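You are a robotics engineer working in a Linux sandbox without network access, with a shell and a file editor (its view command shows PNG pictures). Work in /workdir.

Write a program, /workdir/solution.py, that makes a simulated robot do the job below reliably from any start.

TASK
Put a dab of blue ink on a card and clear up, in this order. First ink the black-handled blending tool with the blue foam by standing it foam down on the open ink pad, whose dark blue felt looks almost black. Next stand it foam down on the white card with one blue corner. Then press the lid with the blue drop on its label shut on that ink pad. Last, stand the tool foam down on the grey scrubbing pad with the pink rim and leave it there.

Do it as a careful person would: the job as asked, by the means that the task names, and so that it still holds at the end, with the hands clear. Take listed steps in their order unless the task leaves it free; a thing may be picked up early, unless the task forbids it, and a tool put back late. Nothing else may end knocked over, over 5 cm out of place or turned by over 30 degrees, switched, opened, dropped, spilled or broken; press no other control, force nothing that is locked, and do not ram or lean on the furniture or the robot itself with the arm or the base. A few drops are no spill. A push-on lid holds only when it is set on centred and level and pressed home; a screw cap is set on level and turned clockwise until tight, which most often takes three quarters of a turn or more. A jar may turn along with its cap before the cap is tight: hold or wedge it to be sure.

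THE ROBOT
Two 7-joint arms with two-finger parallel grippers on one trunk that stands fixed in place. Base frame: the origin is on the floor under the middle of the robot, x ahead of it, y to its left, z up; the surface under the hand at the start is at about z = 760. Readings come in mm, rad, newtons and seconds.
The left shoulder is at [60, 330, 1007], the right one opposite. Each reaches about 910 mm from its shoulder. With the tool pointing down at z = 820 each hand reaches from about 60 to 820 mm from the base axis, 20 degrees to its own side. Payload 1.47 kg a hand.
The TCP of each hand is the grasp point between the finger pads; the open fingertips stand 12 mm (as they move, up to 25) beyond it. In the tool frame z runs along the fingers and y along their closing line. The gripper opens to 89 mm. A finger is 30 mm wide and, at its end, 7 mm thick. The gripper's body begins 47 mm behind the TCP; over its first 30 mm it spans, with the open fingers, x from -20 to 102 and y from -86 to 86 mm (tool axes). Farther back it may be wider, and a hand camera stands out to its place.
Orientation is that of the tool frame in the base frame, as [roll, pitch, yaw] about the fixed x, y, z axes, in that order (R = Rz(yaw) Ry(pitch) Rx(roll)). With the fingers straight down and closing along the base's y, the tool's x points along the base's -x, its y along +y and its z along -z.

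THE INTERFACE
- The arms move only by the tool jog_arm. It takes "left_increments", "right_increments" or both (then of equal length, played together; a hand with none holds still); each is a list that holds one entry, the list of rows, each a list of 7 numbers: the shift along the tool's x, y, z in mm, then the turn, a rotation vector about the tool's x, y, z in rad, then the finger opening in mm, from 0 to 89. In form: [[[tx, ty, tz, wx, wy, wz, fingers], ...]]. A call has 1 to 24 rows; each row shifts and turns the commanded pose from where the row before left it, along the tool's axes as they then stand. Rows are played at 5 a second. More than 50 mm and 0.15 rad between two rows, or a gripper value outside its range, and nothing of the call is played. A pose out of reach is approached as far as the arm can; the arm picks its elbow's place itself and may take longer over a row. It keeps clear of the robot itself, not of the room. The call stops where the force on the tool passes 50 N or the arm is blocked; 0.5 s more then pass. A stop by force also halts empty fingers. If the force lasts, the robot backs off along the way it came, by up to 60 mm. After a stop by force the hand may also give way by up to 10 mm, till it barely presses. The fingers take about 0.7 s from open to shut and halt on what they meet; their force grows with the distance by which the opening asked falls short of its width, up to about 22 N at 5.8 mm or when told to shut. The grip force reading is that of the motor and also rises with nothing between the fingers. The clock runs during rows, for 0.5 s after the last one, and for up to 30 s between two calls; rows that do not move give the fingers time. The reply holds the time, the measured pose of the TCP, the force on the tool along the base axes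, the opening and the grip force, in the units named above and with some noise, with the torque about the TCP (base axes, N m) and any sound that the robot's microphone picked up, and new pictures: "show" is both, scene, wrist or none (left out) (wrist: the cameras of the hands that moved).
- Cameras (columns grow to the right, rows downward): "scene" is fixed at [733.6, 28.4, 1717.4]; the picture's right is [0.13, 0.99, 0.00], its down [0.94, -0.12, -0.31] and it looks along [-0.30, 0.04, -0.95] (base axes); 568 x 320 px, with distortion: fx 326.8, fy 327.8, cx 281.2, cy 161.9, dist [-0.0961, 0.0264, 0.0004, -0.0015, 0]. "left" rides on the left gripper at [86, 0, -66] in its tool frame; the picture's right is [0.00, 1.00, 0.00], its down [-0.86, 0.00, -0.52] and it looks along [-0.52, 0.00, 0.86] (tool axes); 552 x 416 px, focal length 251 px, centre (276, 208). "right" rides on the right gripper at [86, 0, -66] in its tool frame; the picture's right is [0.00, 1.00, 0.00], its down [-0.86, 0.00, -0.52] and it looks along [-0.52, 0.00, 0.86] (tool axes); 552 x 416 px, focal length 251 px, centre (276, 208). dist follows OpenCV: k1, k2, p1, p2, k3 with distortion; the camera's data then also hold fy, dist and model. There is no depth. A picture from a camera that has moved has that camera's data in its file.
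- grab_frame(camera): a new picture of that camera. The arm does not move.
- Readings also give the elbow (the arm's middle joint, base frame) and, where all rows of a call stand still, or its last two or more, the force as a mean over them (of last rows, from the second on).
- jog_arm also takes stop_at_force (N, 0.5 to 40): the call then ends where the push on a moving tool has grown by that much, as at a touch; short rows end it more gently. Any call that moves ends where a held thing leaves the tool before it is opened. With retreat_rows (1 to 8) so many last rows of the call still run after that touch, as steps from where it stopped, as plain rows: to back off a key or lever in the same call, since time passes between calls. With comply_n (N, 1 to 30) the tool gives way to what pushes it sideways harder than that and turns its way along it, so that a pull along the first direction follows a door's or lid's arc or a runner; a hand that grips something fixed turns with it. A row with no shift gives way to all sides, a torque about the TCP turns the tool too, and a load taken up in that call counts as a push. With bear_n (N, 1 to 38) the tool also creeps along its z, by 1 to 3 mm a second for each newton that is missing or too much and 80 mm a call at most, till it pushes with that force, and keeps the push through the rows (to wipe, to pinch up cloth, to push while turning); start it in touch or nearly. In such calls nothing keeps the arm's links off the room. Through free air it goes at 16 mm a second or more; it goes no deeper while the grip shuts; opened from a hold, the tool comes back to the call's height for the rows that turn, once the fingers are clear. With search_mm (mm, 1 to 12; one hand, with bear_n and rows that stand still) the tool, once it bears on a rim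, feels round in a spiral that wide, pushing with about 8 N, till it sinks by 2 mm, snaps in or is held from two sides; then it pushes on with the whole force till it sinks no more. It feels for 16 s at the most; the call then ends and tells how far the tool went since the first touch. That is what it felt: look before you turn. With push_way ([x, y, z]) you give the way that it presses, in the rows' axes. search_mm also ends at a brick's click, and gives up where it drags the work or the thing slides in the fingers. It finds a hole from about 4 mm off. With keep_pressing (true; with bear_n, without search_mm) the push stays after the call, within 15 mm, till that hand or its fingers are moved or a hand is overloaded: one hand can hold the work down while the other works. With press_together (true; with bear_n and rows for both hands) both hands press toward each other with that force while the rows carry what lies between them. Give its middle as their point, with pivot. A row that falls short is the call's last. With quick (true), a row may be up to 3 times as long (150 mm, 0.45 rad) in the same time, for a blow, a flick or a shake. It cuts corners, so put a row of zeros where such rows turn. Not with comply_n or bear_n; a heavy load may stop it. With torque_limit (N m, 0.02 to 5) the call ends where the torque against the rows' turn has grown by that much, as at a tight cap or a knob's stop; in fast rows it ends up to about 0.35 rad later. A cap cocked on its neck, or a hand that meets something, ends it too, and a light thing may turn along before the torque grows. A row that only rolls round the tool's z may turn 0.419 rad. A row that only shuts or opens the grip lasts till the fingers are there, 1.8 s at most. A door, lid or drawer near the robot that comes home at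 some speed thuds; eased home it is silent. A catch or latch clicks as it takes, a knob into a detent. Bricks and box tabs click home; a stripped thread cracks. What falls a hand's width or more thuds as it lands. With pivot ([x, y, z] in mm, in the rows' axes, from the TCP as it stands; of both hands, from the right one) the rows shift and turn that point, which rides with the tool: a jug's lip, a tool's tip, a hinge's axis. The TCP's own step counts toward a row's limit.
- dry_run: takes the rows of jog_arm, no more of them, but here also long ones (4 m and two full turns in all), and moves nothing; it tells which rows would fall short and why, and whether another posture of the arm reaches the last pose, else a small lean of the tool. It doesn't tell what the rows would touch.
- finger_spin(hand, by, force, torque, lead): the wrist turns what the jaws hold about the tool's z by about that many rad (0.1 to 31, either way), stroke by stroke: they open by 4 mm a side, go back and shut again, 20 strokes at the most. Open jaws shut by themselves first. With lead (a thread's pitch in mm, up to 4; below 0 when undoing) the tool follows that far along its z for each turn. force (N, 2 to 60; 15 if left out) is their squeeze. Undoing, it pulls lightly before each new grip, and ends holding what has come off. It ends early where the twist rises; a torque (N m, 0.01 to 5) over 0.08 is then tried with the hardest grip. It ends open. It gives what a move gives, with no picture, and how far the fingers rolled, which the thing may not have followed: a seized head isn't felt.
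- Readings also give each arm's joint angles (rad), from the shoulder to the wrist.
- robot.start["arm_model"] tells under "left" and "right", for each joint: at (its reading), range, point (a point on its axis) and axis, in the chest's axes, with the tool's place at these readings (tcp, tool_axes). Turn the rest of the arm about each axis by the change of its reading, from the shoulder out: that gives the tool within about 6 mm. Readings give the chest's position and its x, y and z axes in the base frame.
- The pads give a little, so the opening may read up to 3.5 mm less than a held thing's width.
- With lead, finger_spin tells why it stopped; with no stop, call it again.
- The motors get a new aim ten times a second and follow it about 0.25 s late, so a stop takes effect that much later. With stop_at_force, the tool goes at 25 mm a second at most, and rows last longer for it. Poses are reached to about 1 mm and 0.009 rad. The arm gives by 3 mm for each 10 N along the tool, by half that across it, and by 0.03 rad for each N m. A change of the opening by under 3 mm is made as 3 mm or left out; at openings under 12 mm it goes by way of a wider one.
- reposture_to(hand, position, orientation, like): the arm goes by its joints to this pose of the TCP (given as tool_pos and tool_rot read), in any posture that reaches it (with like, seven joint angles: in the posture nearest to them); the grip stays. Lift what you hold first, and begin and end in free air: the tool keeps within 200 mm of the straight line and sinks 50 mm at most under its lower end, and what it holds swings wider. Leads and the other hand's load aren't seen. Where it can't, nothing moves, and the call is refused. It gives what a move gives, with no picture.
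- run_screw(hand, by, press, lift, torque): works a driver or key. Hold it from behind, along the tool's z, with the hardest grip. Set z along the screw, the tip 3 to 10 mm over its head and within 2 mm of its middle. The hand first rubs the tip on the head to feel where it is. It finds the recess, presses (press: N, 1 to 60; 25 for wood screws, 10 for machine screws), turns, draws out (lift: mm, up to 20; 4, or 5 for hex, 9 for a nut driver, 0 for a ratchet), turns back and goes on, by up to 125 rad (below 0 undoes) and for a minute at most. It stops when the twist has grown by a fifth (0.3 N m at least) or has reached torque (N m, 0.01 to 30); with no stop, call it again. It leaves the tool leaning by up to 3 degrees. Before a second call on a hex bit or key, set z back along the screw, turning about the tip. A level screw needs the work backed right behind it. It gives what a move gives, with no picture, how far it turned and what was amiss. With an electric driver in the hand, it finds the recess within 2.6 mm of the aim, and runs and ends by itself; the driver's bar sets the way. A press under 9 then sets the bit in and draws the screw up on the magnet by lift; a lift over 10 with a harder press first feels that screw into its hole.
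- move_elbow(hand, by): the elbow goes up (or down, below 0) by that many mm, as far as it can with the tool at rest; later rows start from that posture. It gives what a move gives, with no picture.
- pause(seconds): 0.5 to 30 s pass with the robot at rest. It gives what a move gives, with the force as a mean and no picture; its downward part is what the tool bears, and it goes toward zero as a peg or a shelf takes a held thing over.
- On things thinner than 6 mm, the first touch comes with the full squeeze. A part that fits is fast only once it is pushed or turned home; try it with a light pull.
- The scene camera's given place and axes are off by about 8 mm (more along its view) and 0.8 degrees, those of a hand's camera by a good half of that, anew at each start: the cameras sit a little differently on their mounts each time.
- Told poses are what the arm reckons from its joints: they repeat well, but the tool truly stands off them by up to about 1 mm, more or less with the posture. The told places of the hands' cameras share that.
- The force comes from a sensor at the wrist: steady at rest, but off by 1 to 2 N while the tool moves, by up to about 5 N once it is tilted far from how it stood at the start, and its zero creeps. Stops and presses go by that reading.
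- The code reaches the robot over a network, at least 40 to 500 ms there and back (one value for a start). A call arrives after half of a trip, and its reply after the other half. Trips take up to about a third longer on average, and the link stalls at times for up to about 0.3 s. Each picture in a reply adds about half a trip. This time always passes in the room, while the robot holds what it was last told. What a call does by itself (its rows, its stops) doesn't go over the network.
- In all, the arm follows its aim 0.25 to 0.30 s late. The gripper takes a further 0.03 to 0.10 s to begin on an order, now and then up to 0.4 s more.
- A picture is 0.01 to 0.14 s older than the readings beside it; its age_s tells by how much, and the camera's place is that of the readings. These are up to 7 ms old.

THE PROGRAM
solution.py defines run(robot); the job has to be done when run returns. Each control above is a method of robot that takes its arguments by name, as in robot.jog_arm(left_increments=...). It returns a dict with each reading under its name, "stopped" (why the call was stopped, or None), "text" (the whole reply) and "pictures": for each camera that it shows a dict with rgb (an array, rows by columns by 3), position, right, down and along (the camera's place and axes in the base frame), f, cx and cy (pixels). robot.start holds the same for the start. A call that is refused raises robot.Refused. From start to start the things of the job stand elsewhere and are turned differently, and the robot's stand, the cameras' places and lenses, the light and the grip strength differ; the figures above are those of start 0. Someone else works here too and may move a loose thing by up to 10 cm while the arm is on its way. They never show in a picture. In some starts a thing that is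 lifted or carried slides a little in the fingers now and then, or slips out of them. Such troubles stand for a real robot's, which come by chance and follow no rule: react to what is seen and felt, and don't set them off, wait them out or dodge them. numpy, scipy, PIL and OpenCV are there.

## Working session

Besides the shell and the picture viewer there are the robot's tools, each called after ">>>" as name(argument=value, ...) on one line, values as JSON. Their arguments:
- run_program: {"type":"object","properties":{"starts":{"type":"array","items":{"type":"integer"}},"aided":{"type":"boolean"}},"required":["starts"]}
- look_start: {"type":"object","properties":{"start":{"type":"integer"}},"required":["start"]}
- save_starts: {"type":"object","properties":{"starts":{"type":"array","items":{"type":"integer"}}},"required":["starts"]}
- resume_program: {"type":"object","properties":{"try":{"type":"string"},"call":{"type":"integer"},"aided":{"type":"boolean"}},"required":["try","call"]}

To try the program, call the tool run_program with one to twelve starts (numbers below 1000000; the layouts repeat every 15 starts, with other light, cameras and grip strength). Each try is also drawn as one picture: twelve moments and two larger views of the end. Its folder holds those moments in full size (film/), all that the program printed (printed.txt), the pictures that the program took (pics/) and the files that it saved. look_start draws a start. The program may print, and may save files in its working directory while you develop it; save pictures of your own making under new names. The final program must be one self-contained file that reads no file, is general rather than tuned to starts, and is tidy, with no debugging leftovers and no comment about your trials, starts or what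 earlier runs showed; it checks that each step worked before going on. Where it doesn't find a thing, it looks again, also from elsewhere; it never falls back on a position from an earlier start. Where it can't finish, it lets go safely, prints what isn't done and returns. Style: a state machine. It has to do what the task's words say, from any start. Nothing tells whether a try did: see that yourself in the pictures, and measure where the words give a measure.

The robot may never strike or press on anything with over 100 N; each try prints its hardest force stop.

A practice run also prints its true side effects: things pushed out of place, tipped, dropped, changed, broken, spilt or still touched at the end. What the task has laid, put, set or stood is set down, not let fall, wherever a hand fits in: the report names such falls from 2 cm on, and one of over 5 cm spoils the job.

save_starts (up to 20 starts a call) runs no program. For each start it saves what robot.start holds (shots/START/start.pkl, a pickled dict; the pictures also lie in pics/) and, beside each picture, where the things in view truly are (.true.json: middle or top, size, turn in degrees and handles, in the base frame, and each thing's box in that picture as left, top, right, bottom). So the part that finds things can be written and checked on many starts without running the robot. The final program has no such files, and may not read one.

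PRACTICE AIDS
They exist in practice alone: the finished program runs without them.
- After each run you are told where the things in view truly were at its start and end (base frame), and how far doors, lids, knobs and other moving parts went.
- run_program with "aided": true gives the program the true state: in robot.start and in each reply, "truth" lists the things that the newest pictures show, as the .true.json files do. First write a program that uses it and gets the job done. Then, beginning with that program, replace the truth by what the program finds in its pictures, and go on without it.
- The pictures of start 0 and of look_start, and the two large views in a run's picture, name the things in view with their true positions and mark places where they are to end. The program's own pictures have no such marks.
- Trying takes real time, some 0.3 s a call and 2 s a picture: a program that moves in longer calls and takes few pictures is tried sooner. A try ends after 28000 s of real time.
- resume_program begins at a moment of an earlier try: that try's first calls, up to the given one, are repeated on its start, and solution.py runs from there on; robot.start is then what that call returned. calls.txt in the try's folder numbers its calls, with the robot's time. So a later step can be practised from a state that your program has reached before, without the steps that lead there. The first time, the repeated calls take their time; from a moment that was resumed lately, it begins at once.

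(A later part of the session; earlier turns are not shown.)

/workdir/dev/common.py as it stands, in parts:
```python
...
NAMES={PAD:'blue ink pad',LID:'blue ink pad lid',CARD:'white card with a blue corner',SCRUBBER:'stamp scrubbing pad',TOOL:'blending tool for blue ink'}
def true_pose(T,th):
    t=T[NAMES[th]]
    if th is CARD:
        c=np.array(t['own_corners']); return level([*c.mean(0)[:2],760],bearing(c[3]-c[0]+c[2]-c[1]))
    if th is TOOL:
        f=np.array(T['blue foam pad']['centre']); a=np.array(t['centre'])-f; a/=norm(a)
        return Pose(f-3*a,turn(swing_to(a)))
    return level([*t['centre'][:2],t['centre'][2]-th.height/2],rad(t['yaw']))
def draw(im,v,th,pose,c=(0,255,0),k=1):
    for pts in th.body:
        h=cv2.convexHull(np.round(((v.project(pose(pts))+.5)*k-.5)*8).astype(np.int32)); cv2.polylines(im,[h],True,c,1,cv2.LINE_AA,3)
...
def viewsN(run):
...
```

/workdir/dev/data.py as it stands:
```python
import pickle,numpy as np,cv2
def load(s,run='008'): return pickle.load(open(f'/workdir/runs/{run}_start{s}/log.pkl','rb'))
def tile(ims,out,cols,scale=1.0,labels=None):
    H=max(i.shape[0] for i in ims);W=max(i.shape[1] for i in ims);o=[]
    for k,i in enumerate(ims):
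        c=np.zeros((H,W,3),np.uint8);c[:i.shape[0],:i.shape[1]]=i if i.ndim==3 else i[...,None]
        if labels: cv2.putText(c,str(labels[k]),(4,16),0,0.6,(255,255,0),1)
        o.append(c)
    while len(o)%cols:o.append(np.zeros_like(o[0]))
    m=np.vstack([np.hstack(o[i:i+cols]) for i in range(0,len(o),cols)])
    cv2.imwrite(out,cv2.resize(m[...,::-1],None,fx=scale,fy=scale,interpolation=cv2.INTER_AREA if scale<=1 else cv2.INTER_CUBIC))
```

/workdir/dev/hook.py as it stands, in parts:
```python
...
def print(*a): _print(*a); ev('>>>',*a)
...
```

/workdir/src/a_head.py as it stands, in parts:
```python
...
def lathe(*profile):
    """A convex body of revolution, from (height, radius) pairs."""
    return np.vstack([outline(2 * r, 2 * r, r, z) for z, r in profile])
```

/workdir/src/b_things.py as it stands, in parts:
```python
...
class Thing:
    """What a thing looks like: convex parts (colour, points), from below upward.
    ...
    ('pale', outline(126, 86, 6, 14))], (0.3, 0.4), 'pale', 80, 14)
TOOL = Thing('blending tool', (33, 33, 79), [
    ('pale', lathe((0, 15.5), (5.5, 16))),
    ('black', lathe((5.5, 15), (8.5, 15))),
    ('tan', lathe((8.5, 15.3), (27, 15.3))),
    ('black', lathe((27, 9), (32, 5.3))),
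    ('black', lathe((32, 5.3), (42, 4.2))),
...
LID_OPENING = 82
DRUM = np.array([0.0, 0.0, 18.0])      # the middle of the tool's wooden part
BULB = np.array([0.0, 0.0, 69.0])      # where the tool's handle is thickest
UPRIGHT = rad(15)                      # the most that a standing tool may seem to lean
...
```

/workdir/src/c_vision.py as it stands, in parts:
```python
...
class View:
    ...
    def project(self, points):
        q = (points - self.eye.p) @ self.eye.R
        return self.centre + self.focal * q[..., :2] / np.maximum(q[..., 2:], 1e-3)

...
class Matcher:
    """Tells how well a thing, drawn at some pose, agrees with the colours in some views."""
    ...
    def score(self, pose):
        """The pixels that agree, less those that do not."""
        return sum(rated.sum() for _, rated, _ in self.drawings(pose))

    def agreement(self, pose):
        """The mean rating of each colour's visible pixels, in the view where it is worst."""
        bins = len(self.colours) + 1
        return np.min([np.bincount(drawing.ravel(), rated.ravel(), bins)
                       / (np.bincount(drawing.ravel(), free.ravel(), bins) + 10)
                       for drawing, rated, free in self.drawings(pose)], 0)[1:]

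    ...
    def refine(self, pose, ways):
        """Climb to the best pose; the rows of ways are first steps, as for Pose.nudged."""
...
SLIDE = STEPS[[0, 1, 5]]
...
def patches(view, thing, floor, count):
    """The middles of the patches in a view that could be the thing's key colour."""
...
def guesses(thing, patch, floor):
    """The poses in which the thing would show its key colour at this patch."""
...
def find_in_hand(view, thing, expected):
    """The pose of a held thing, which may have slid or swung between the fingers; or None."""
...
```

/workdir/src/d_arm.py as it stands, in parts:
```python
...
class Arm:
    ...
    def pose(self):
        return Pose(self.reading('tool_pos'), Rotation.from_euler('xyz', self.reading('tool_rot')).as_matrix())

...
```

```bash
cd /workdir && cat dev/common.py dev/hook.py dev/show.py dev/build.sh dev/v6.py
```

```text
import sys,pickle,time
from data import *
exec(''.join(open(f'/workdir/src/{n}.py').read() for n in ('a_head','b_things','c_vision')))
NAMES={PAD:'blue ink pad',LID:'blue ink pad lid',CARD:'white card with a blue corner',SCRUBBER:'stamp scrubbing pad',TOOL:'blending tool for blue ink'}
def true_pose(T,th):
    t=T[NAMES[th]]
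    if th is CARD:
        c=np.array(t['own_corners']); return level([*c.mean(0)[:2],760],bearing(c[3]-c[0]+c[2]-c[1]))
    if th is TOOL:
        f=np.array(T['blue foam pad']['centre']); a=np.array(t['centre'])-f; a/=norm(a)
        return Pose(f-3*a,turn(swing_to(a)))
    return level([*t['centre'][:2],t['centre'][2]-th.height/2],rad(t['yaw']))
def draw(im,v,th,pose,c=(0,255,0),k=1):
    for pts in th.body:
        h=cv2.convexHull(np.round(((v.project(pose(pts))+.5)*k-.5)*8).astype(np.int32)); cv2.polylines(im,[h],True,c,1,cv2.LINE_AA,3)
def classes(v):
    im=np.full(v.rgb.shape,110,np.float32)
    for n,c in dict(black=(0,0,0),pale=(255,255,255),tan=(230,200,0),blue=(0,0,255),pink=(255,0,200)).items():
        a=np.clip(v.colour[n]*.5+.5,0,1)[...,None]; im=im*(1-a)+a*np.array(c)
    im[v.free==0]=im[v.free==0]*.5+np.array([0,100,0]); return im.astype(np.uint8)
M=pickle.load(open('/workdir/dev/mounts2.pkl','rb'))
def views8(s):
    L=load(s); out=[]
    for l in L:
        o=L[1 if l['hand']=='right' else 9]; lens=Pose(o['p'],o['R']).inverse()*told_pose(o['pic'])
        hue=View(o['pic'],lens,89,np.zeros(6),None).hue
        v=View(l['pic'],lens,l['opening'],M[s,l['hand']][:6],hue); v.T=l['truth']; v.desk=M[s,l['hand']][6]; v.name=l['name']; v.side=l['hand']; v.read=Pose(l['p'],l['R']); out.append(v)
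    return out
def views0(run):
    out=[]; hues={}
    for n,h,r,g in pickle.load(open(f'/workdir/runs/{run}_start0/log.pkl','rb')):
        if h=='scene': continue
        hand=Pose(r[h+'_tool_pos'],Rotation.from_euler('xyz',r[h+'_tool_rot']).as_matrix()); pic=g['pictures'][h]
        v=View(pic,hand.inverse()*told_pose(pic),r[h+'_opening'],np.zeros(6),hues.get(h)); hues[h]=v.hue; v.T={t['name']:t for t in g.get('truth',[])}; v.name=n; v.side=h; v.desk=760; out.append(v)
    return out
def in_sight(view, thing, pose):
    span = np.linspace(-0.45, 0.45, 7)
    points = pose(np.array(list(itertools.product(span, span, (0.1, 0.5, 0.9)))) * thing.size)
    return float(sample(view.free, view.project(points)[None]).mean())
def error(th,pose,tp):
    return float(norm((pose(th.middle)-tp(th.middle))[:2])), float(np.degrees(np.arccos(min(1,pose.R[:,2]@tp.R[:,2])) if th is TOOL else wrap(2*(pose.yaw-tp.yaw))/2))
def viewsN(run):
    D=pickle.load(open(f'/workdir/runs/{run}/log.pkl','rb')); out=[]
    class L(list):
        def __getitem__(s,i):
            l=D['log'][i]; pic=dict(l['pic']); pic['rgb']=cv2.imdecode(pic['rgb'],1); h=l['hand']
            v=View(pic,Pose(*l['lens']),l['opening'],D['mount'][h],D['hue'][h]); v.T=l['truth']; v.desk=D['desk']; v.l=l; v.name=l['state']
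            v.poses={t:Pose(*l['poses'][t.name]) for t in NAMES if t.name in l['poses']}; v.held=l['held'] and Pose(*l['held']); return v
        def __len__(s): return len(D['log'])
    return L()


# ==== development hook ====
import pickle, time, os, traceback
NAMES={PAD:'blue ink pad',LID:'blue ink pad lid',CARD:'white card with a blue corner',SCRUBBER:'stamp scrubbing pad',TOOL:'blending tool for blue ink'}
LOG=[]; TRUTH={}; EV=[]
def ev(*a):
    EV.append(' '.join(str(np.round(x,1).tolist()) if isinstance(x,(np.ndarray,float,np.floating,list,tuple)) else str(x) for x in a))
def true_pose(th):
    T=TRUTH
    if NAMES[th] not in T or (th is TOOL and 'blue foam pad' not in T): return None
    t=T[NAMES[th]]
    if th is CARD:
        c=np.array(t['own_corners']); return level([*c.mean(0)[:2],760],bearing(c[3]-c[0]+c[2]-c[1]))
    if th is TOOL:
        f=np.array(T['blue foam pad']['centre']); a=np.array(t['centre'])-f; a/=norm(a)
        return Pose(f-3*a,turn(swing_to(a)))
    return level([*t['centre'][:2],t['centre'][2]-th.height/2],rad(t['yaw']))
def cmp(tag,th,pose):
    tp=true_pose(th)
    if pose is None: return ev('  ',tag,th.name,'NONE')
    if tp is None: return ev('  ',tag,th.name,pose.p,'tilt',np.degrees(pose.tilt))
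    a=np.degrees(np.arccos(min(1,pose.R[:,2]@tp.R[:,2])) if th is TOOL else wrap(2*(pose.yaw-tp.yaw))/2)
    ev('  ',tag,th.name,pose.p,'tilt',np.degrees(pose.tilt),'err',pose.p-tp.p,a,'truetilt',TRUTH[NAMES[th]].get('tilt'))
class Spy:
    def __init__(s,r): s.r=r; s.start=r.start; s.Refused=r.Refused; s.n=0; s.t=0
    def __getattr__(s,k):
        def f(**kw):
            r=getattr(s.r,k)(**kw); s.n+=1; s.t=r.get('time',s.t)
            for t in r.get('truth',[]): TRUTH[t['name']]=t
            heard=[l for l in r['text'].split('\n') if 'heard' in l]
            if r.get('stopped') or heard:
                h='left' if 'left_increments' in kw else 'right'
                ev('   call',s.n,k,'STOP',str(r.get('stopped'))[:150],heard and heard[0][:80],np.array(r.get(h+'_tool_pos',0)),'F',np.array(r.get(h+'_force',0)),'T',np.array(r.get(h+'_wrist_torque',0))*1000,'open',r.get(h+'_opening'))
            if k=='grab_frame':
                a=[a for a in JOB.arms if a.name==kw['camera']][0]; pic=dict(r['pictures'][a.name]); pic['rgb']=cv2.imencode('.png',np.asarray(pic['rgb']))[1]
                LOG.append(dict(pic=pic,hand=a.name,lens=(a.lens.p,a.lens.R),opening=a.reading('opening'),truth=dict(TRUTH),state=STATE[0],call=s.n,load=a.load and a.load.name,held=a.load and (a.held.p,a.held.R),poses={t.name:(p.p,p.R) for t,p in JOB.poses.items()}))
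            return r
        return f
STATE=['']
def wrapm(cls,name,after=None,before=None):
    f=getattr(cls,name)
    @functools.wraps(f)
    def g(self,*a,**k):
        if before: before(self,*a,**k)
        r=f(self,*a,**k)
        if after: after(self,r,*a,**k)
        return r
    setattr(cls,name,g)
for n in 'survey inspect_tool take_tool place_tool inspect_lid take_lid seat_lid press_lid recover finish'.split():
    def b(self,n=n): STATE[0]=n; ev(n,self.arm.name[0],'call',self.robot.n,'t',float(self.robot.t),'pic',len(LOG))
    wrapm(Job,n,before=b)
def deg(R): s,t=swing_and_twist(R); return np.degrees([t,norm(s)])
wrapm(Job,'survey',lambda s,r:[ev('   mount',s.arm.mount[:3],np.degrees(s.arm.mount[3:]).round(2).tolist().__str__(),s.desk)]+[cmp('survey',t,p) for t,p in s.poses.items()])
wrapm(Job,'find_tool',lambda s,r:cmp('two views',TOOL,s.poses[TOOL]))
wrapm(Job,'find_lid',lambda s,r:cmp('traced',LID,r))
wrapm(Job,'follow',lambda s,r,v,t:cmp('follow',t,s.poses[t] if r else None))
wrapm(Job,'grasp',lambda s,r,t,g,*a:ev('   gripped',s.arm.name,s.arm.reading('opening'),'yaw,lean',deg(g.R),'off',s.arm.pose.p-g.p),lambda s,t,*a:cmp('before grasp',t,s.poses[t]))
wrapm(Job,'release',None,lambda s:s.arm.load and ev('   release at',(s.arm.pose*s.arm.held).p,'tilt',np.degrees((s.arm.pose*s.arm.held).tilt),'yaw,lean',deg(s.arm.pose.R),'F',np.array(s.arm.reading('force')),'rel pad',s.poses[PAD].inverse()((s.arm.pose*s.arm.held).p).round(2).tolist().__str__() if s.arm.load is LID else ''))
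_fih=find_in_hand
def find_in_hand(view,thing,expected):
    r=_fih(view,thing,expected); cmp('in hand',thing,r)
    if r: ev('      slid',view.hand.R.T@(r.p-expected.p),np.degrees(Rotation.from_matrix(view.hand.R.T@r.R@expected.R.T@view.hand.R).as_rotvec()))
    return r
_print=print
def print(*a): _print(*a); ev('>>>',*a)
def run(robot):
    global JOB
    for t in robot.start.get('truth',[]): TRUTH[t['name']]=t
    JOB=Job(Spy(robot)); t=time.process_time()
    try: JOB.run()
    except Exception: print(traceback.format_exc())
    _print('calls',JOB.robot.n,'pics',len(LOG),'time',JOB.robot.t,'cpu',round(time.process_time()-t))
    open('events.txt','w').write('\n'.join(EV)+'\n')
    pickle.dump(dict(log=LOG,desk=JOB.desk,mount={a.name:a.mount for a in JOB.arms},hue={a.name:a.hue for a in JOB.arms}),open('log.pkl','wb'))
from common import *
V=viewsN(sys.argv[1]); idx=eval(sys.argv[2]); mode=sys.argv[3] if len(sys.argv)>3 else 'r'; ims=[];lab=[]
for i in idx:
    v=V[i]
    if 'r' in mode: ims.append(v.rgb.astype(np.uint8)); lab.append(f'{i} {v.name}')
    if 'c' in mode: ims.append(classes(v)); lab.append(i)
tile(ims,'/workdir/dev/a.png',4 if len(ims)>6 else 3 if len(ims)>4 else 2,.8 if len(ims)>6 else 1,lab)
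#!/bin/bash
cd /workdir; cat src/a_head.py src/b_things.py src/c_vision.py src/d_arm.py src/e_job.py > solution.py
[ "$1" = dev ] && cat dev/hook.py >> solution.py
[ -n "$2" ] && cat dev/$2 >> solution.py
python -m py_compile solution.py && python -c "import solution" && wc -l solution.py; rm -rf __pycache__
from common import *
St={}
for s in list(range(1,13))+[0]:
    for i,v in enumerate(views8(s) if s else (views0('002')+views0('004'))[:15]):
        for th in NAMES:
            if NAMES[th] not in v.T or (th is TOOL and 'blue foam pad' not in v.T): continue
            tp=true_pose(v.T,th); sight=in_sight(v,th,tp); d=St.setdefault(th.name,dict(ok=[],miss=[],wrong=[],a=[],unid=0))
            pose=search(v,th,v.desk)
            if pose is None:
                pose=search(v,th,v.desk,tp); d['unid']+=pose is not None
            if pose is None:
                if sight>.7: d['miss'].append((s,i,round(sight,2),Matcher(th,[v],tp.p).agreement(tp).round(2).tolist()))
                continue
            e=error(th,pose,tp); a=Matcher(th,[v],pose.p).agreement(pose)
            if e[0]>8 or abs(e[1])>8: d['wrong'].append((s,i,np.round(e).tolist(),pose.p.round().tolist(),round(in_sight(v,th,pose),2),a.round(2).tolist()))
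            else: d['ok'].append(e); d['a'].append(a)
for k,d in St.items():
    print(k,len(d['ok']),'unidentified',d['unid'],np.percentile(np.abs(d['ok']),[50,95,100],axis=0).round(1).tolist(),np.percentile(d['a'],[0,5,50],axis=0).round(2).tolist()); print('  miss',d['miss']); print('  wrong',*d['wrong'],sep='\n    ')
```

```bash
cd /workdir && cat runs/009_start0/events.txt && cd dev && python show.py 009_start0 'range(22,28)' rc
```

```text
survey r call 0 t 0.0 pic 0
   mount [0.1, -3.4, 1.6] [-0.36, -0.07, -0.04] 759.6
   survey open ink pad [616.0, 141.4, 759.6] tilt 0.0 err [1.0, -0.6, -0.4] -0.4 truetilt 0
   survey card [690.0, 26.9, 759.6] tilt 0.0 err [0.8, 0.4, -0.4] 0.2 truetilt None
   survey lid [784.5, 201.6, 759.6] tilt 0.0 err [0.5, 0.6, -0.4] -0.7 truetilt 0
survey l call 15 t 38.9 pic 6
   mount [0.2, -1.1, 2.6] [-0.06, -0.05, -0.13] 761.2
   survey open ink pad [615.2, 141.0, 761.2] tilt 0.0 err [0.2, -1.0, 1.2] -1.1 truetilt 0
   survey card [689.1, 26.7, 761.2] tilt 0.0 err [-0.1, 0.2, 1.2] 0.1 truetilt None
   survey lid [783.6, 199.9, 761.2] tilt 0.0 err [-0.4, -1.1, 1.2] 0.3 truetilt 0
   survey scrubbing pad [413.6, -134.0, 761.2] tilt 0.0 err [0.6, 0.0, 1.2] 0.3 truetilt 0
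inspect_tool r call 29 t 78.9 pic 12
   two views blending tool [745.8, -51.1, 778.0] tilt 99.1 err [0.8, -0.5, -1.5] 0.7 truetilt 99
take_tool l call 39 t 106.7 pic 16
   before grasp blending tool [746.2, -51.0, 778.0] tilt 99.1 err [1.2, -0.4, -1.5] 0.5 truetilt 99
   gripped left 17.7 yaw,lean [7.1, 52.0] off [0.5, 0.0, 1.0]
place_tool l call 44 t 117.3 pic 17
   in hand blending tool [614.3, 137.8, 790.6] tilt 0.4 err [0.4, -4.2, -2.4] 1.9 truetilt 1
      slid [-2.8, 0.5, 3.0] [-0.1, 0.1, 0.1]
   follow open ink pad [617.1, 143.9, 761.2] tilt 0.0 err [2.1, 1.9, 1.2] -1.7 truetilt 0
   in hand blending tool [617.8, 144.6, 790.0] tilt 0.5 err [-1.1, -4.4, -2.0] 1.4 truetilt 1
      slid [-0.3, -0.2, 0.5] [0.1, -0.1, -0.1]
   follow open ink pad [617.0, 144.6, 761.2] tilt 0.0 err [2.0, 2.6, 1.2] -2.0 truetilt 0
   call 51 jog_arm STOP stopped in row 12 (left hand): the force on the tool changed by as much as was asked; the commanded pose now lies on the row's line, as far along as t [] [630.5, 171.0, 847.9] F [1.4, -2.2, 1.6] T [180.0, 90.0, -220.0] open 17.7
   release at [617.4, 144.3, 774.4] tilt 0.2 yaw,lean [63.0, 46.9] F [1.4, -2.2, 1.6] rel pad 
inspect_tool l call 53 t 134.4 pic 19
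   two views blending tool [620.2, 150.1, 774.9] tilt 0.6 err [1.2, 0.1, -1.1] 0.6 truetilt 0
   follow open ink pad [616.6, 141.5, 761.2] tilt 0.0 err [1.6, -0.5, 1.2] -0.3 truetilt 0
>>> Done: stand the tool on the ink pad
take_tool l call 57 t 142.7 pic 21
   before grasp blending tool [620.0, 150.0, 774.9] tilt 0.6 err [1.0, -0.0, -1.1] 0.6 truetilt 0
   gripped left 17.3 yaw,lean [-15.0, 0.0] off [-0.4, -1.1, 0.1]
place_tool l call 62 t 152.8 pic 22
   in hand blending tool [693.5, 14.7, 785.6] tilt 2.1 err [-1.5, -0.3, -4.4] 3.0 truetilt 1
      slid [-4.1, 0.8, 3.7] [0.3, 1.9, -0.0]
   follow card [690.7, 25.9, 761.2] tilt 0.0 err [1.4, -0.6, 1.2] 0.1 truetilt None
   in hand blending tool [698.4, 15.9, 789.6] tilt 0.4 err [0.5, -1.0, -4.4] 2.5 truetilt 2
      slid [0.5, -0.1, -0.4] [0.2, -0.1, -0.0]
   follow card [690.6, 27.4, 761.2] tilt 0.0 err [1.3, 0.9, 1.2] 0.5 truetilt None
   call 69 jog_arm STOP stopped in row 19 (left hand): the force on the tool changed by as much as was asked; the commanded pose now lies on the row's line, as far along as t [] [699.8, 19.7, 831.9] F [0.5, -0.1, 1.3] T [10.0, 40.0, 0.0] open 17.3
   release at [696.5, 14.9, 756.6] tilt 0.3 yaw,lean [57.3, 2.2] F [0.5, -0.1, 1.3] rel pad 
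inspect_tool l call 71 t 170.5 pic 24
>>> inspect_tool: the blending tool is nowhere to be seen
recover l call 95 t 217.7 pic 36
inspect_tool l call 97 t 221.1 pic 36
>>> inspect_tool: the blending tool is nowhere to be seen
recover l call 121 t 265.6 pic 48
inspect_tool l call 123 t 268.7 pic 48
>>> inspect_tool: the blending tool is nowhere to be seen
recover l call 149 t 316.6 pic 61
inspect_tool l call 151 t 319.9 pic 61
>>> inspect_tool: the blending tool is nowhere to be seen
recover l call 177 t 367.1 pic 74
inspect_tool l call 179 t 370.2 pic 74
>>> inspect_tool: the blending tool is nowhere to be seen
recover l call 203 t 414.5 pic 86
inspect_tool l call 205 t 417.6 pic 86
>>> inspect_tool: the blending tool is nowhere to be seen
recover l call 229 t 461.4 pic 98
inspect_tool l call 231 t 464.5 pic 98
>>> inspect_tool: the blending tool is nowhere to be seen
recover l call 255 t 508.5 pic 110
inspect_tool l call 257 t 511.5 pic 110
>>> inspect_tool: the blending tool is nowhere to be seen
recover l call 281 t 555.4 pic 122
finish l call 283 t 558.5 pic 122
>>> Not done: stand the tool on the card
>>> Not done: press the lid shut on the ink pad
>>> Not done: leave the tool on the scrubbing pad
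```

View /workdir/dev/a.png

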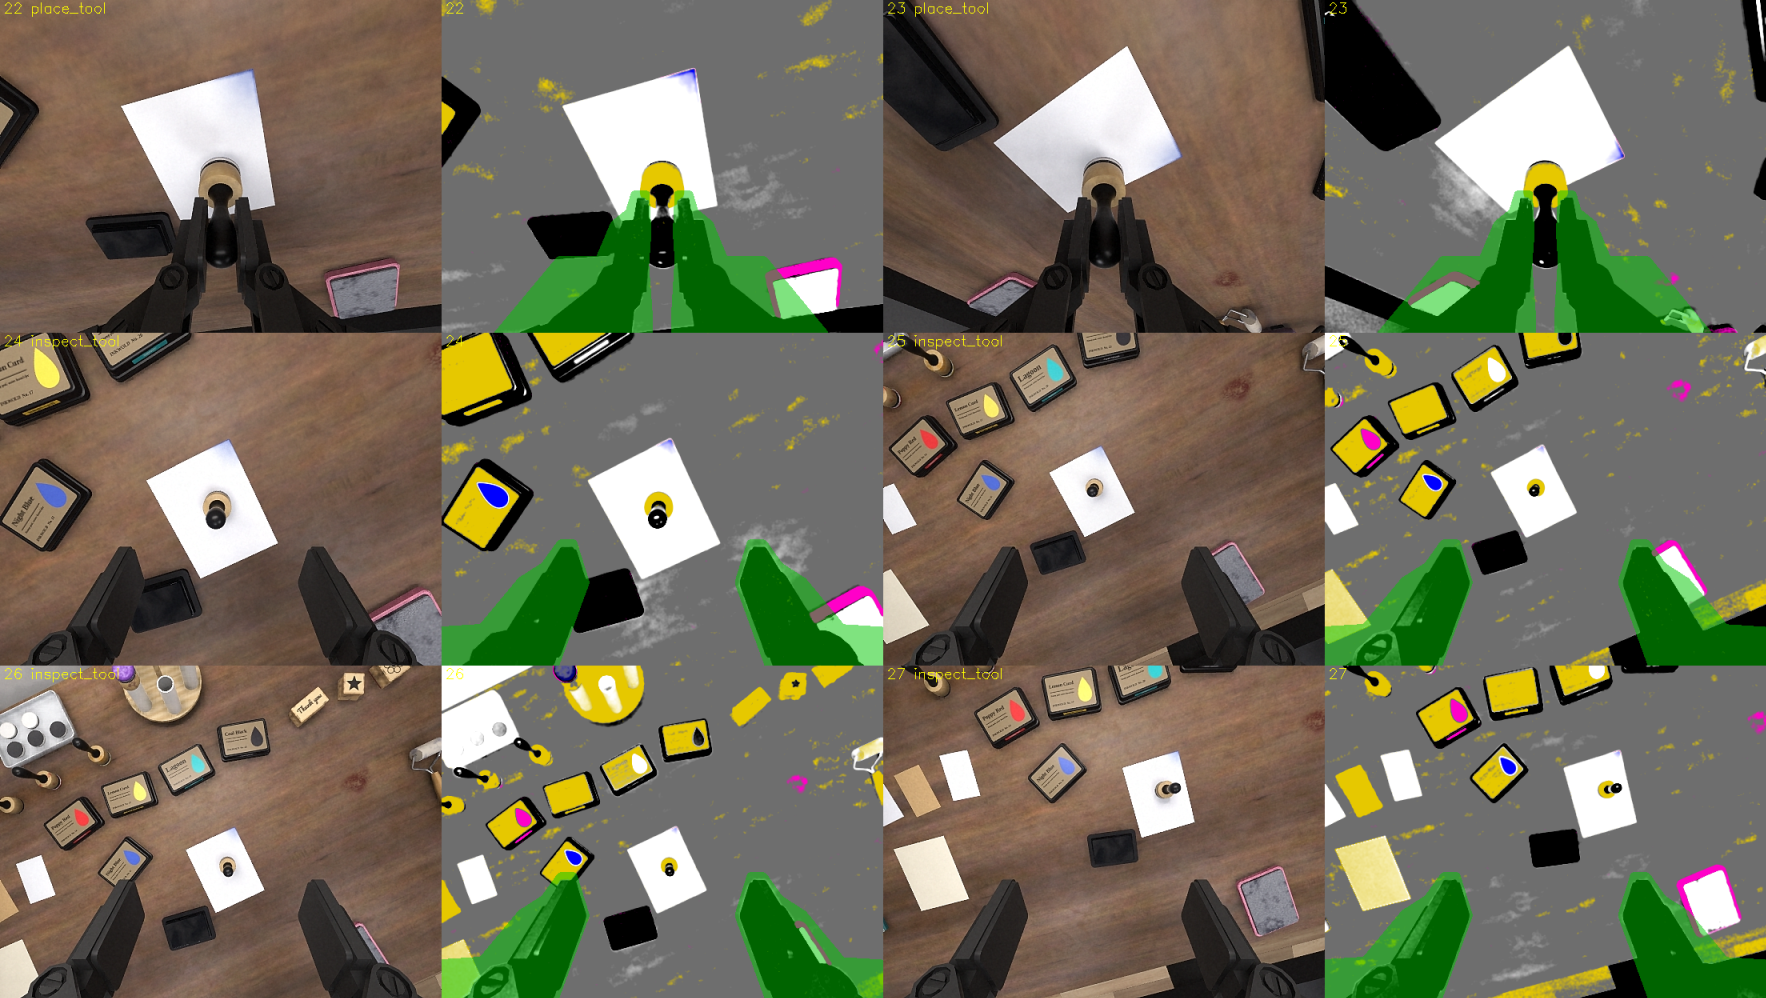

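```bash
cd /workdir/dev && cat > w1.py <<'E'
from common import *
V=viewsN('009_start0')
for i in (24,25,26,27):
    v=V[i]; tp=true_pose(v.T,TOOL); print(i,'true',tp.p.round(1),np.degrees(tp.tilt).round(1))
    m=Matcher(TOOL,[v],tp.p); print('  agree',m.agreement(tp).round(2),m.score(tp))
    for p in patches(v,TOOL,761,8):
        m=Matcher(TOOL,[v],p); pose=m.refine(max(guesses(TOOL,p,761),key=m.score),SLIDE)
        print('   ',p.round(),pose.p.round(),np.degrees(pose.tilt).round(),m.score(pose).round(),m.agreement(pose).round(2))
E
python w1.py
```

```text
24 true [698.  18. 761.] 0.0
  agree [0.03 0.49 0.81] 824.0645
    [880.  36. 785.] [877.  55. 783.] 99.0 -401.0 [-0.98  0.25 -0.3 ]
    [910.  98. 785.] [943.  77. 783.] 99.0 1115.0 [ 0.    0.8  -0.37]
    [882. 102. 785.] [878. 122. 783.] 99.0 -719.0 [-0.98 -0.14  0.08]
    [888. 148. 785.] [893. 162. 783.] 99.0 172.0 [-0.81  0.13  0.02]
    [762. 208. 785.] [789. 228. 783.] 99.0 -63.0 [-0.95 -0.32  0.38]
    [770. 186. 785.] [756. 192. 783.] 99.0 -689.0 [-0.97 -0.31  0.03]
    [914. 128. 785.] [917. 147. 783.] 99.0 -473.0 [-0.78 -0.39  0.1 ]
    [796. 192. 785.] [791. 216. 783.] 99.0 -260.0 [-0.97 -0.34  0.36]
25 true [698.  18. 761.] 0.0
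  agree [0.04 0.37 0.63] 221.31207
    [ 890. -110.  785.] [ 893. -131.  783.] 99.0 -87.0 [-0.84  0.02 -0.04]
    [896. -84. 785.] [900. -60. 783.] 99.0 -14.0 [-0.94  0.56 -0.32]
    [912. 100. 785.] [927. 102. 783.] 99.0 -246.0 [-0.92 -0.07 -0.14]
    [878. 274. 785.] [878. 287. 783.] 99.0 -136.0 [-0.92  0.13 -0.17]
    [ 330. -272.  785.] [ 312. -282.  761.] 0.0 -109.0 [-0.89 -0.8   0.05]
    [918. 154. 785.] [935. 145. 783.] 99.0 -337.0 [-0.92 -0.45  0.1 ]
    [890. 158. 785.] [895. 166. 783.] 99.0 -187.0 [-0.86 -0.13  0.01]
    [906. 278. 785.] [912. 276. 761.] 0.0 -345.0 [-0.9  -0.74 -0.06]
26 true [698.  18. 761.] 0.0
  agree [0.06 0.29 0.68] 207.03345
    [802. 424. 785.] [806. 444. 761.] 0.0 -115.0 [-0.89 -0.88  0.1 ]
    [786. 224. 785.] [804. 229. 783.] 99.0 187.0 [-0.9  -0.27  0.91]
    [ 892. -220.  785.] [ 899. -245.  783.] 99.0 -137.0 [-0.88 -0.98  0.96]
    [ 680. -402.  785.] [ 699. -418.  783.] 99.0 17.0 [-0.51 -0.66  0.78]
    [ 908. -270.  785.] [ 922. -259.  783.] 99.0 -504.0 [-0.91 -0.98  0.1 ]
    [ 892. -416.  785.] [ 887. -440.  783.] 99.0 -104.0 [-0.89 -0.81  0.1 ]
    [ 888. -392.  785.] [ 879. -386.  783.] 99.0 -491.0 [-0.98 -0.67  0.07]
    [824. 426. 785.] [824. 445. 761.] 0.0 -90.0 [-0.88 -0.78  0.07]
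27 true [698.  18. 761.] 0.0
  agree [0.07 0.27 0.52] 225.8196
    [854. 466. 785.] [849. 466. 761.] 0.0 -371.0 [-0.89 -0.97  0.05]
    [796. 460. 785.] [816. 460. 783.] 99.0 -543.0 [-0.92 -0.98  0.1 ]
    [912. 104. 785.] [915. 118. 783.] 99.0 -253.0 [-0.86 -0.26  0.05]
    [856. 436. 785.] [849. 462. 783.] 99.0 -593.0 [-0.92 -0.98  0.07]
    [798. 432. 785.] [812. 457. 783.] 99.0 -549.0 [-0.91 -0.98  0.03]
    [892.  14. 785.] [910.   4. 783.] 99.0 -136.0 [ 0.06 -0.33  0.07]
    [920. 158. 785.] [923. 143. 783.] 99.0 -329.0 [-0.85 -0.39  0.02]
    [878. 276. 785.] [875. 294. 783.] 99.0 -128.0 [-0.89  0.15 -0.2 ]
```

```bash
cd /workdir/dev && cat data.py && cat > w2.py <<'E'
from common import *
V=viewsN('009_start0'); ims=[]
for i in (16,17,21,22,19,24):
    v=V[i]; tp=true_pose(v.T,TOOL); print(i,v.T[NAMES[TOOL]]['centre'],v.T['blue foam pad']['centre'],v.T[NAMES[TOOL]].get('size'))
    k=4; im=cv2.resize(v.rgb.astype(np.uint8),None,fx=k,fy=k,interpolation=cv2.INTER_CUBIC)
    im=(255*(im/255.)**.7).astype(np.uint8)
    draw(im,v,TOOL,tp,k=k); c=(v.project(tp(TOOL.middle))*k).astype(int); c=np.clip(c,330,np.array(im.shape[1::-1])-330)
    ims.append(im[c[1]-330:c[1]+330,c[0]-300:c[0]+300])
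tile(ims,'/workdir/dev/a.png',3,1)
E
python w2.py
```

```text
import pickle,numpy as np,cv2
def load(s,run='008'): return pickle.load(open(f'/workdir/runs/{run}_start{s}/log.pkl','rb'))
def tile(ims,out,cols,scale=1.0,labels=None):
    H=max(i.shape[0] for i in ims);W=max(i.shape[1] for i in ims);o=[]
    for k,i in enumerate(ims):
        c=np.zeros((H,W,3),np.uint8);c[:i.shape[0],:i.shape[1]]=i if i.ndim==3 else i[...,None]
        if labels: cv2.putText(c,str(labels[k]),(4,16),0,0.6,(255,255,0),1)
        o.append(c)
    while len(o)%cols:o.append(np.zeros_like(o[0]))
    m=np.vstack([np.hstack(o[i:i+cols]) for i in range(0,len(o),cols)])
    cv2.imwrite(out,cv2.resize(m[...,::-1],None,fx=scale,fy=scale,interpolation=cv2.INTER_AREA if scale<=1 else cv2.INTER_CUBIC))
16 [703.0, -56.0, 773.0] [742.0, -51.0, 779.0] [31.0, 31.0, 72.0]
17 [615.0, 142.0, 835.0] [614.0, 142.0, 796.0] [31.0, 31.0, 72.0]
21 [619.0, 150.0, 818.0] [619.0, 150.0, 779.0] [31.0, 31.0, 72.0]
22 [695.0, 14.0, 833.0] [695.0, 15.0, 793.0] [31.0, 31.0, 72.0]
19 [619.0, 150.0, 818.0] [619.0, 150.0, 779.0] [31.0, 31.0, 72.0]
24 [698.0, 18.0, 803.0] [698.0, 18.0, 764.0] [31.0, 31.0, 72.0]
```

View /workdir/dev/a.png

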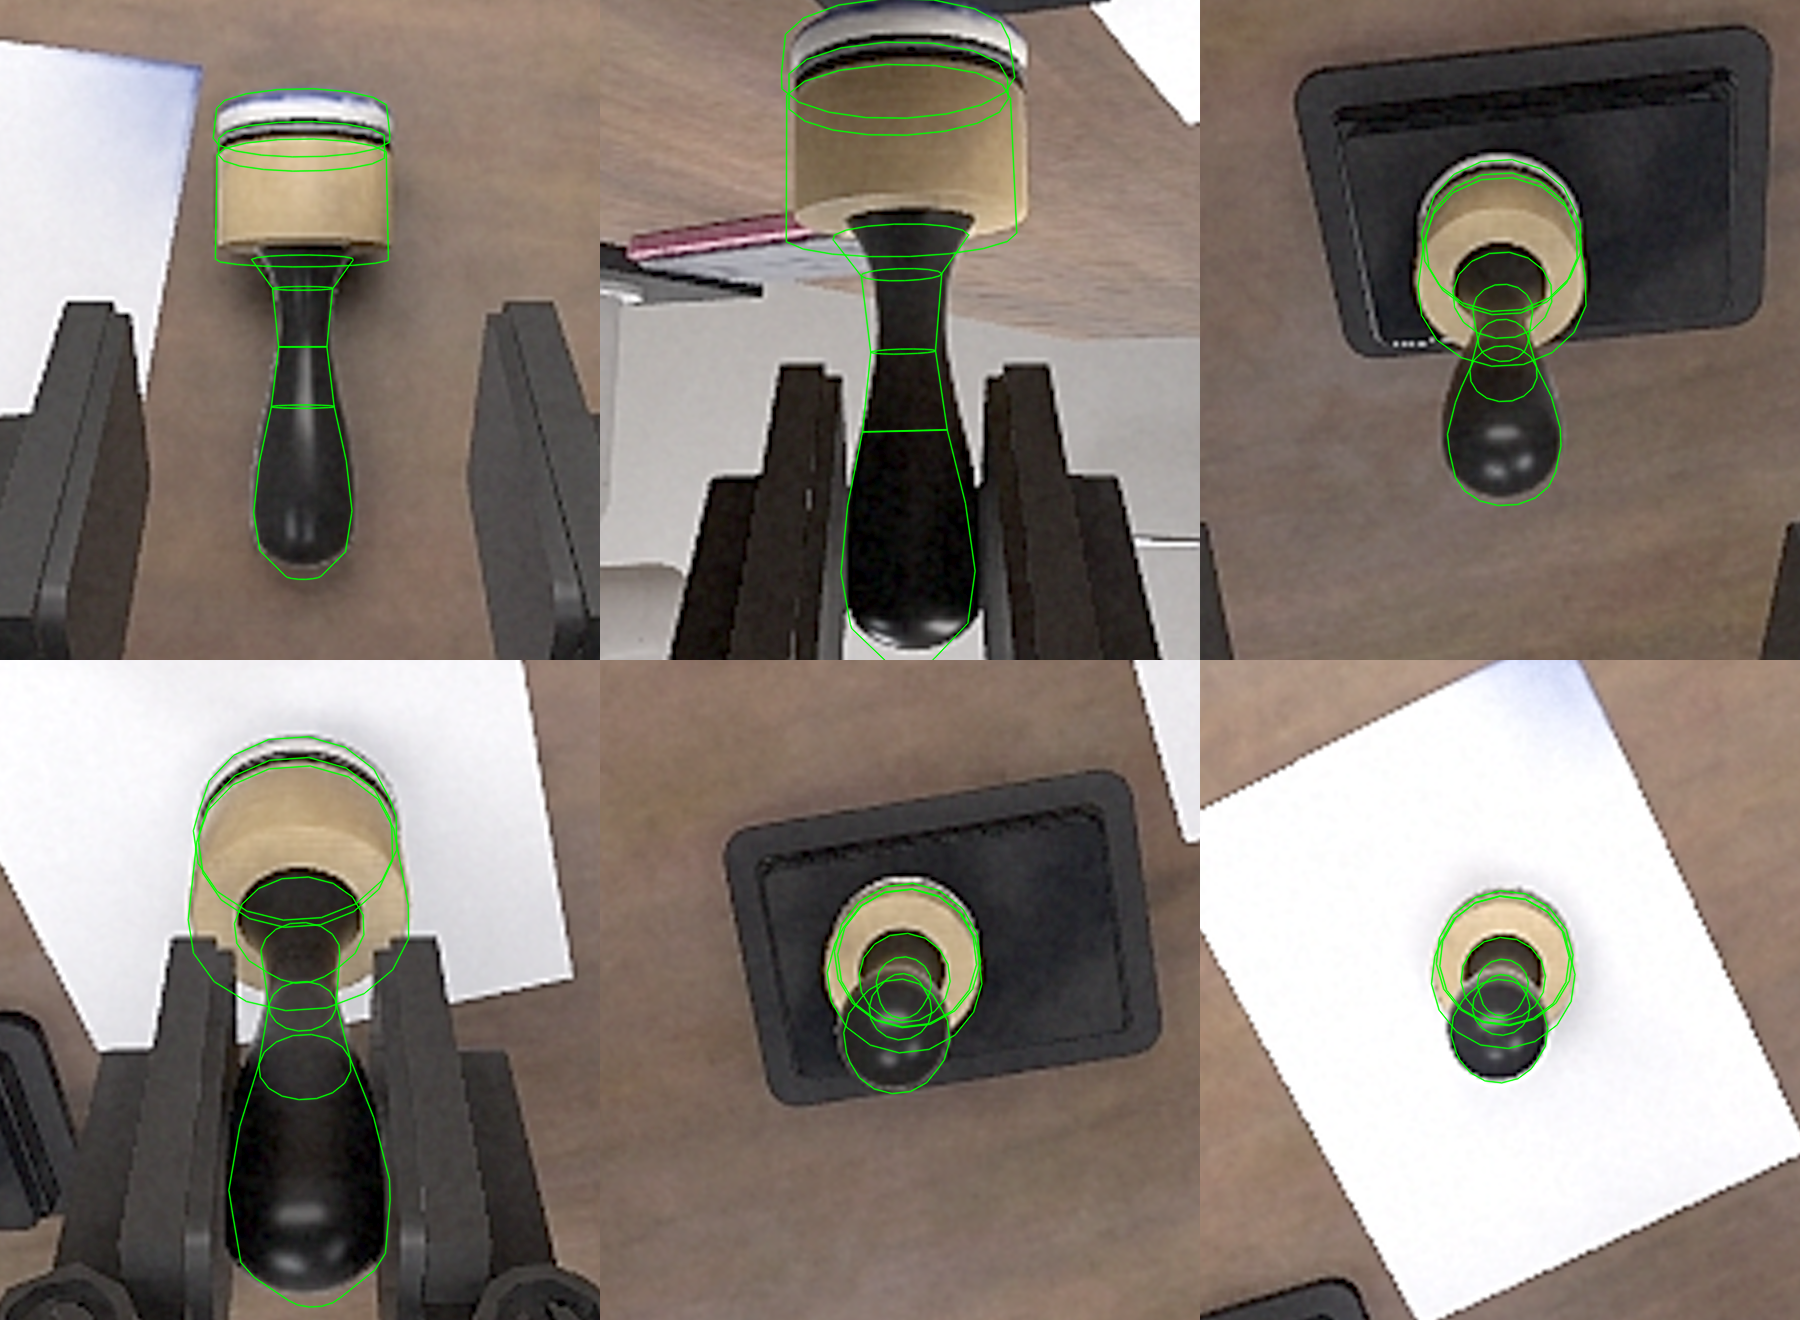

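```bash
cd /workdir && python - <<'E'
import re
p='src/b_things.py'; s=open(p).read()
a=s.index("TOOL = Thing("); b=s.index("LABEL =")
s=s[:a]+'''TOOL = Thing('blending tool', (33, 33, 78), [
    ('pale', lathe((0, 15), (5.2, 15.4))),
    ('black', lathe((5.2, 14.8), (8, 14.8))),
    ('tan', lathe((8, 15), (25.2, 15))),
    ('black', lathe((25.2, 9), (30.5, 5.2))),
    ('black', lathe((30.5, 5.2), (39, 4.2))),
    ('black', lathe((39, 4.2), (49, 5.5))),
    ('black', lathe((49, 5.5), (59, 7.7), (67, 8.4), (73.5, 7.3), (77.5, 3.5)))], (-0.6, 0.1, 0.4), 'tan', 22, 24)

'''+s[b:]
s=s.replace("DRUM = np.array([0.0, 0.0, 18.0])","DRUM = np.array([0.0, 0.0, 17.0])").replace("BULB = np.array([0.0, 0.0, 69.0])","BULB = np.array([0.0, 0.0, 68.0])")
open(p,'w').write(s)
E
cd dev && python w2.py >/dev/null && cat > w3.py <<'E'
from common import *
V=viewsN('009_start0')
for i in (17,18,22,23):
    v=V[i]; tp=true_pose(v.T,TOOL); r=find_in_hand(v,TOOL,tp)
    print(i,(v.hand.R.T@(r.p-tp.p)).round(1),(r.p-tp.p).round(1),np.degrees(r.tilt).round(1),np.degrees(tp.tilt).round(1),Matcher(TOOL,[v],r.p).agreement(r).round(2))
E
python w3.py
```

```text
17 [ 1.4  1.8 -1.2] [ 2.4  0.8 -0.2] 2.7 1.5 [0.31 0.84 0.84]
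18 [ 0.5  0.7 -1. ] [1.1 0.7 0.3] 1.6 1.4 [0.3  0.86 0.83]
22 [-0.2  0.4  1.8] [-0.3 -0.3 -1.8] 2.0 1.4 [0.07 0.76 0.94]
23 [1.3 0.7 0.3] [ 1.3  0.7 -0.3] 1.4 2.1 [0.09 0.82 0.85]
```

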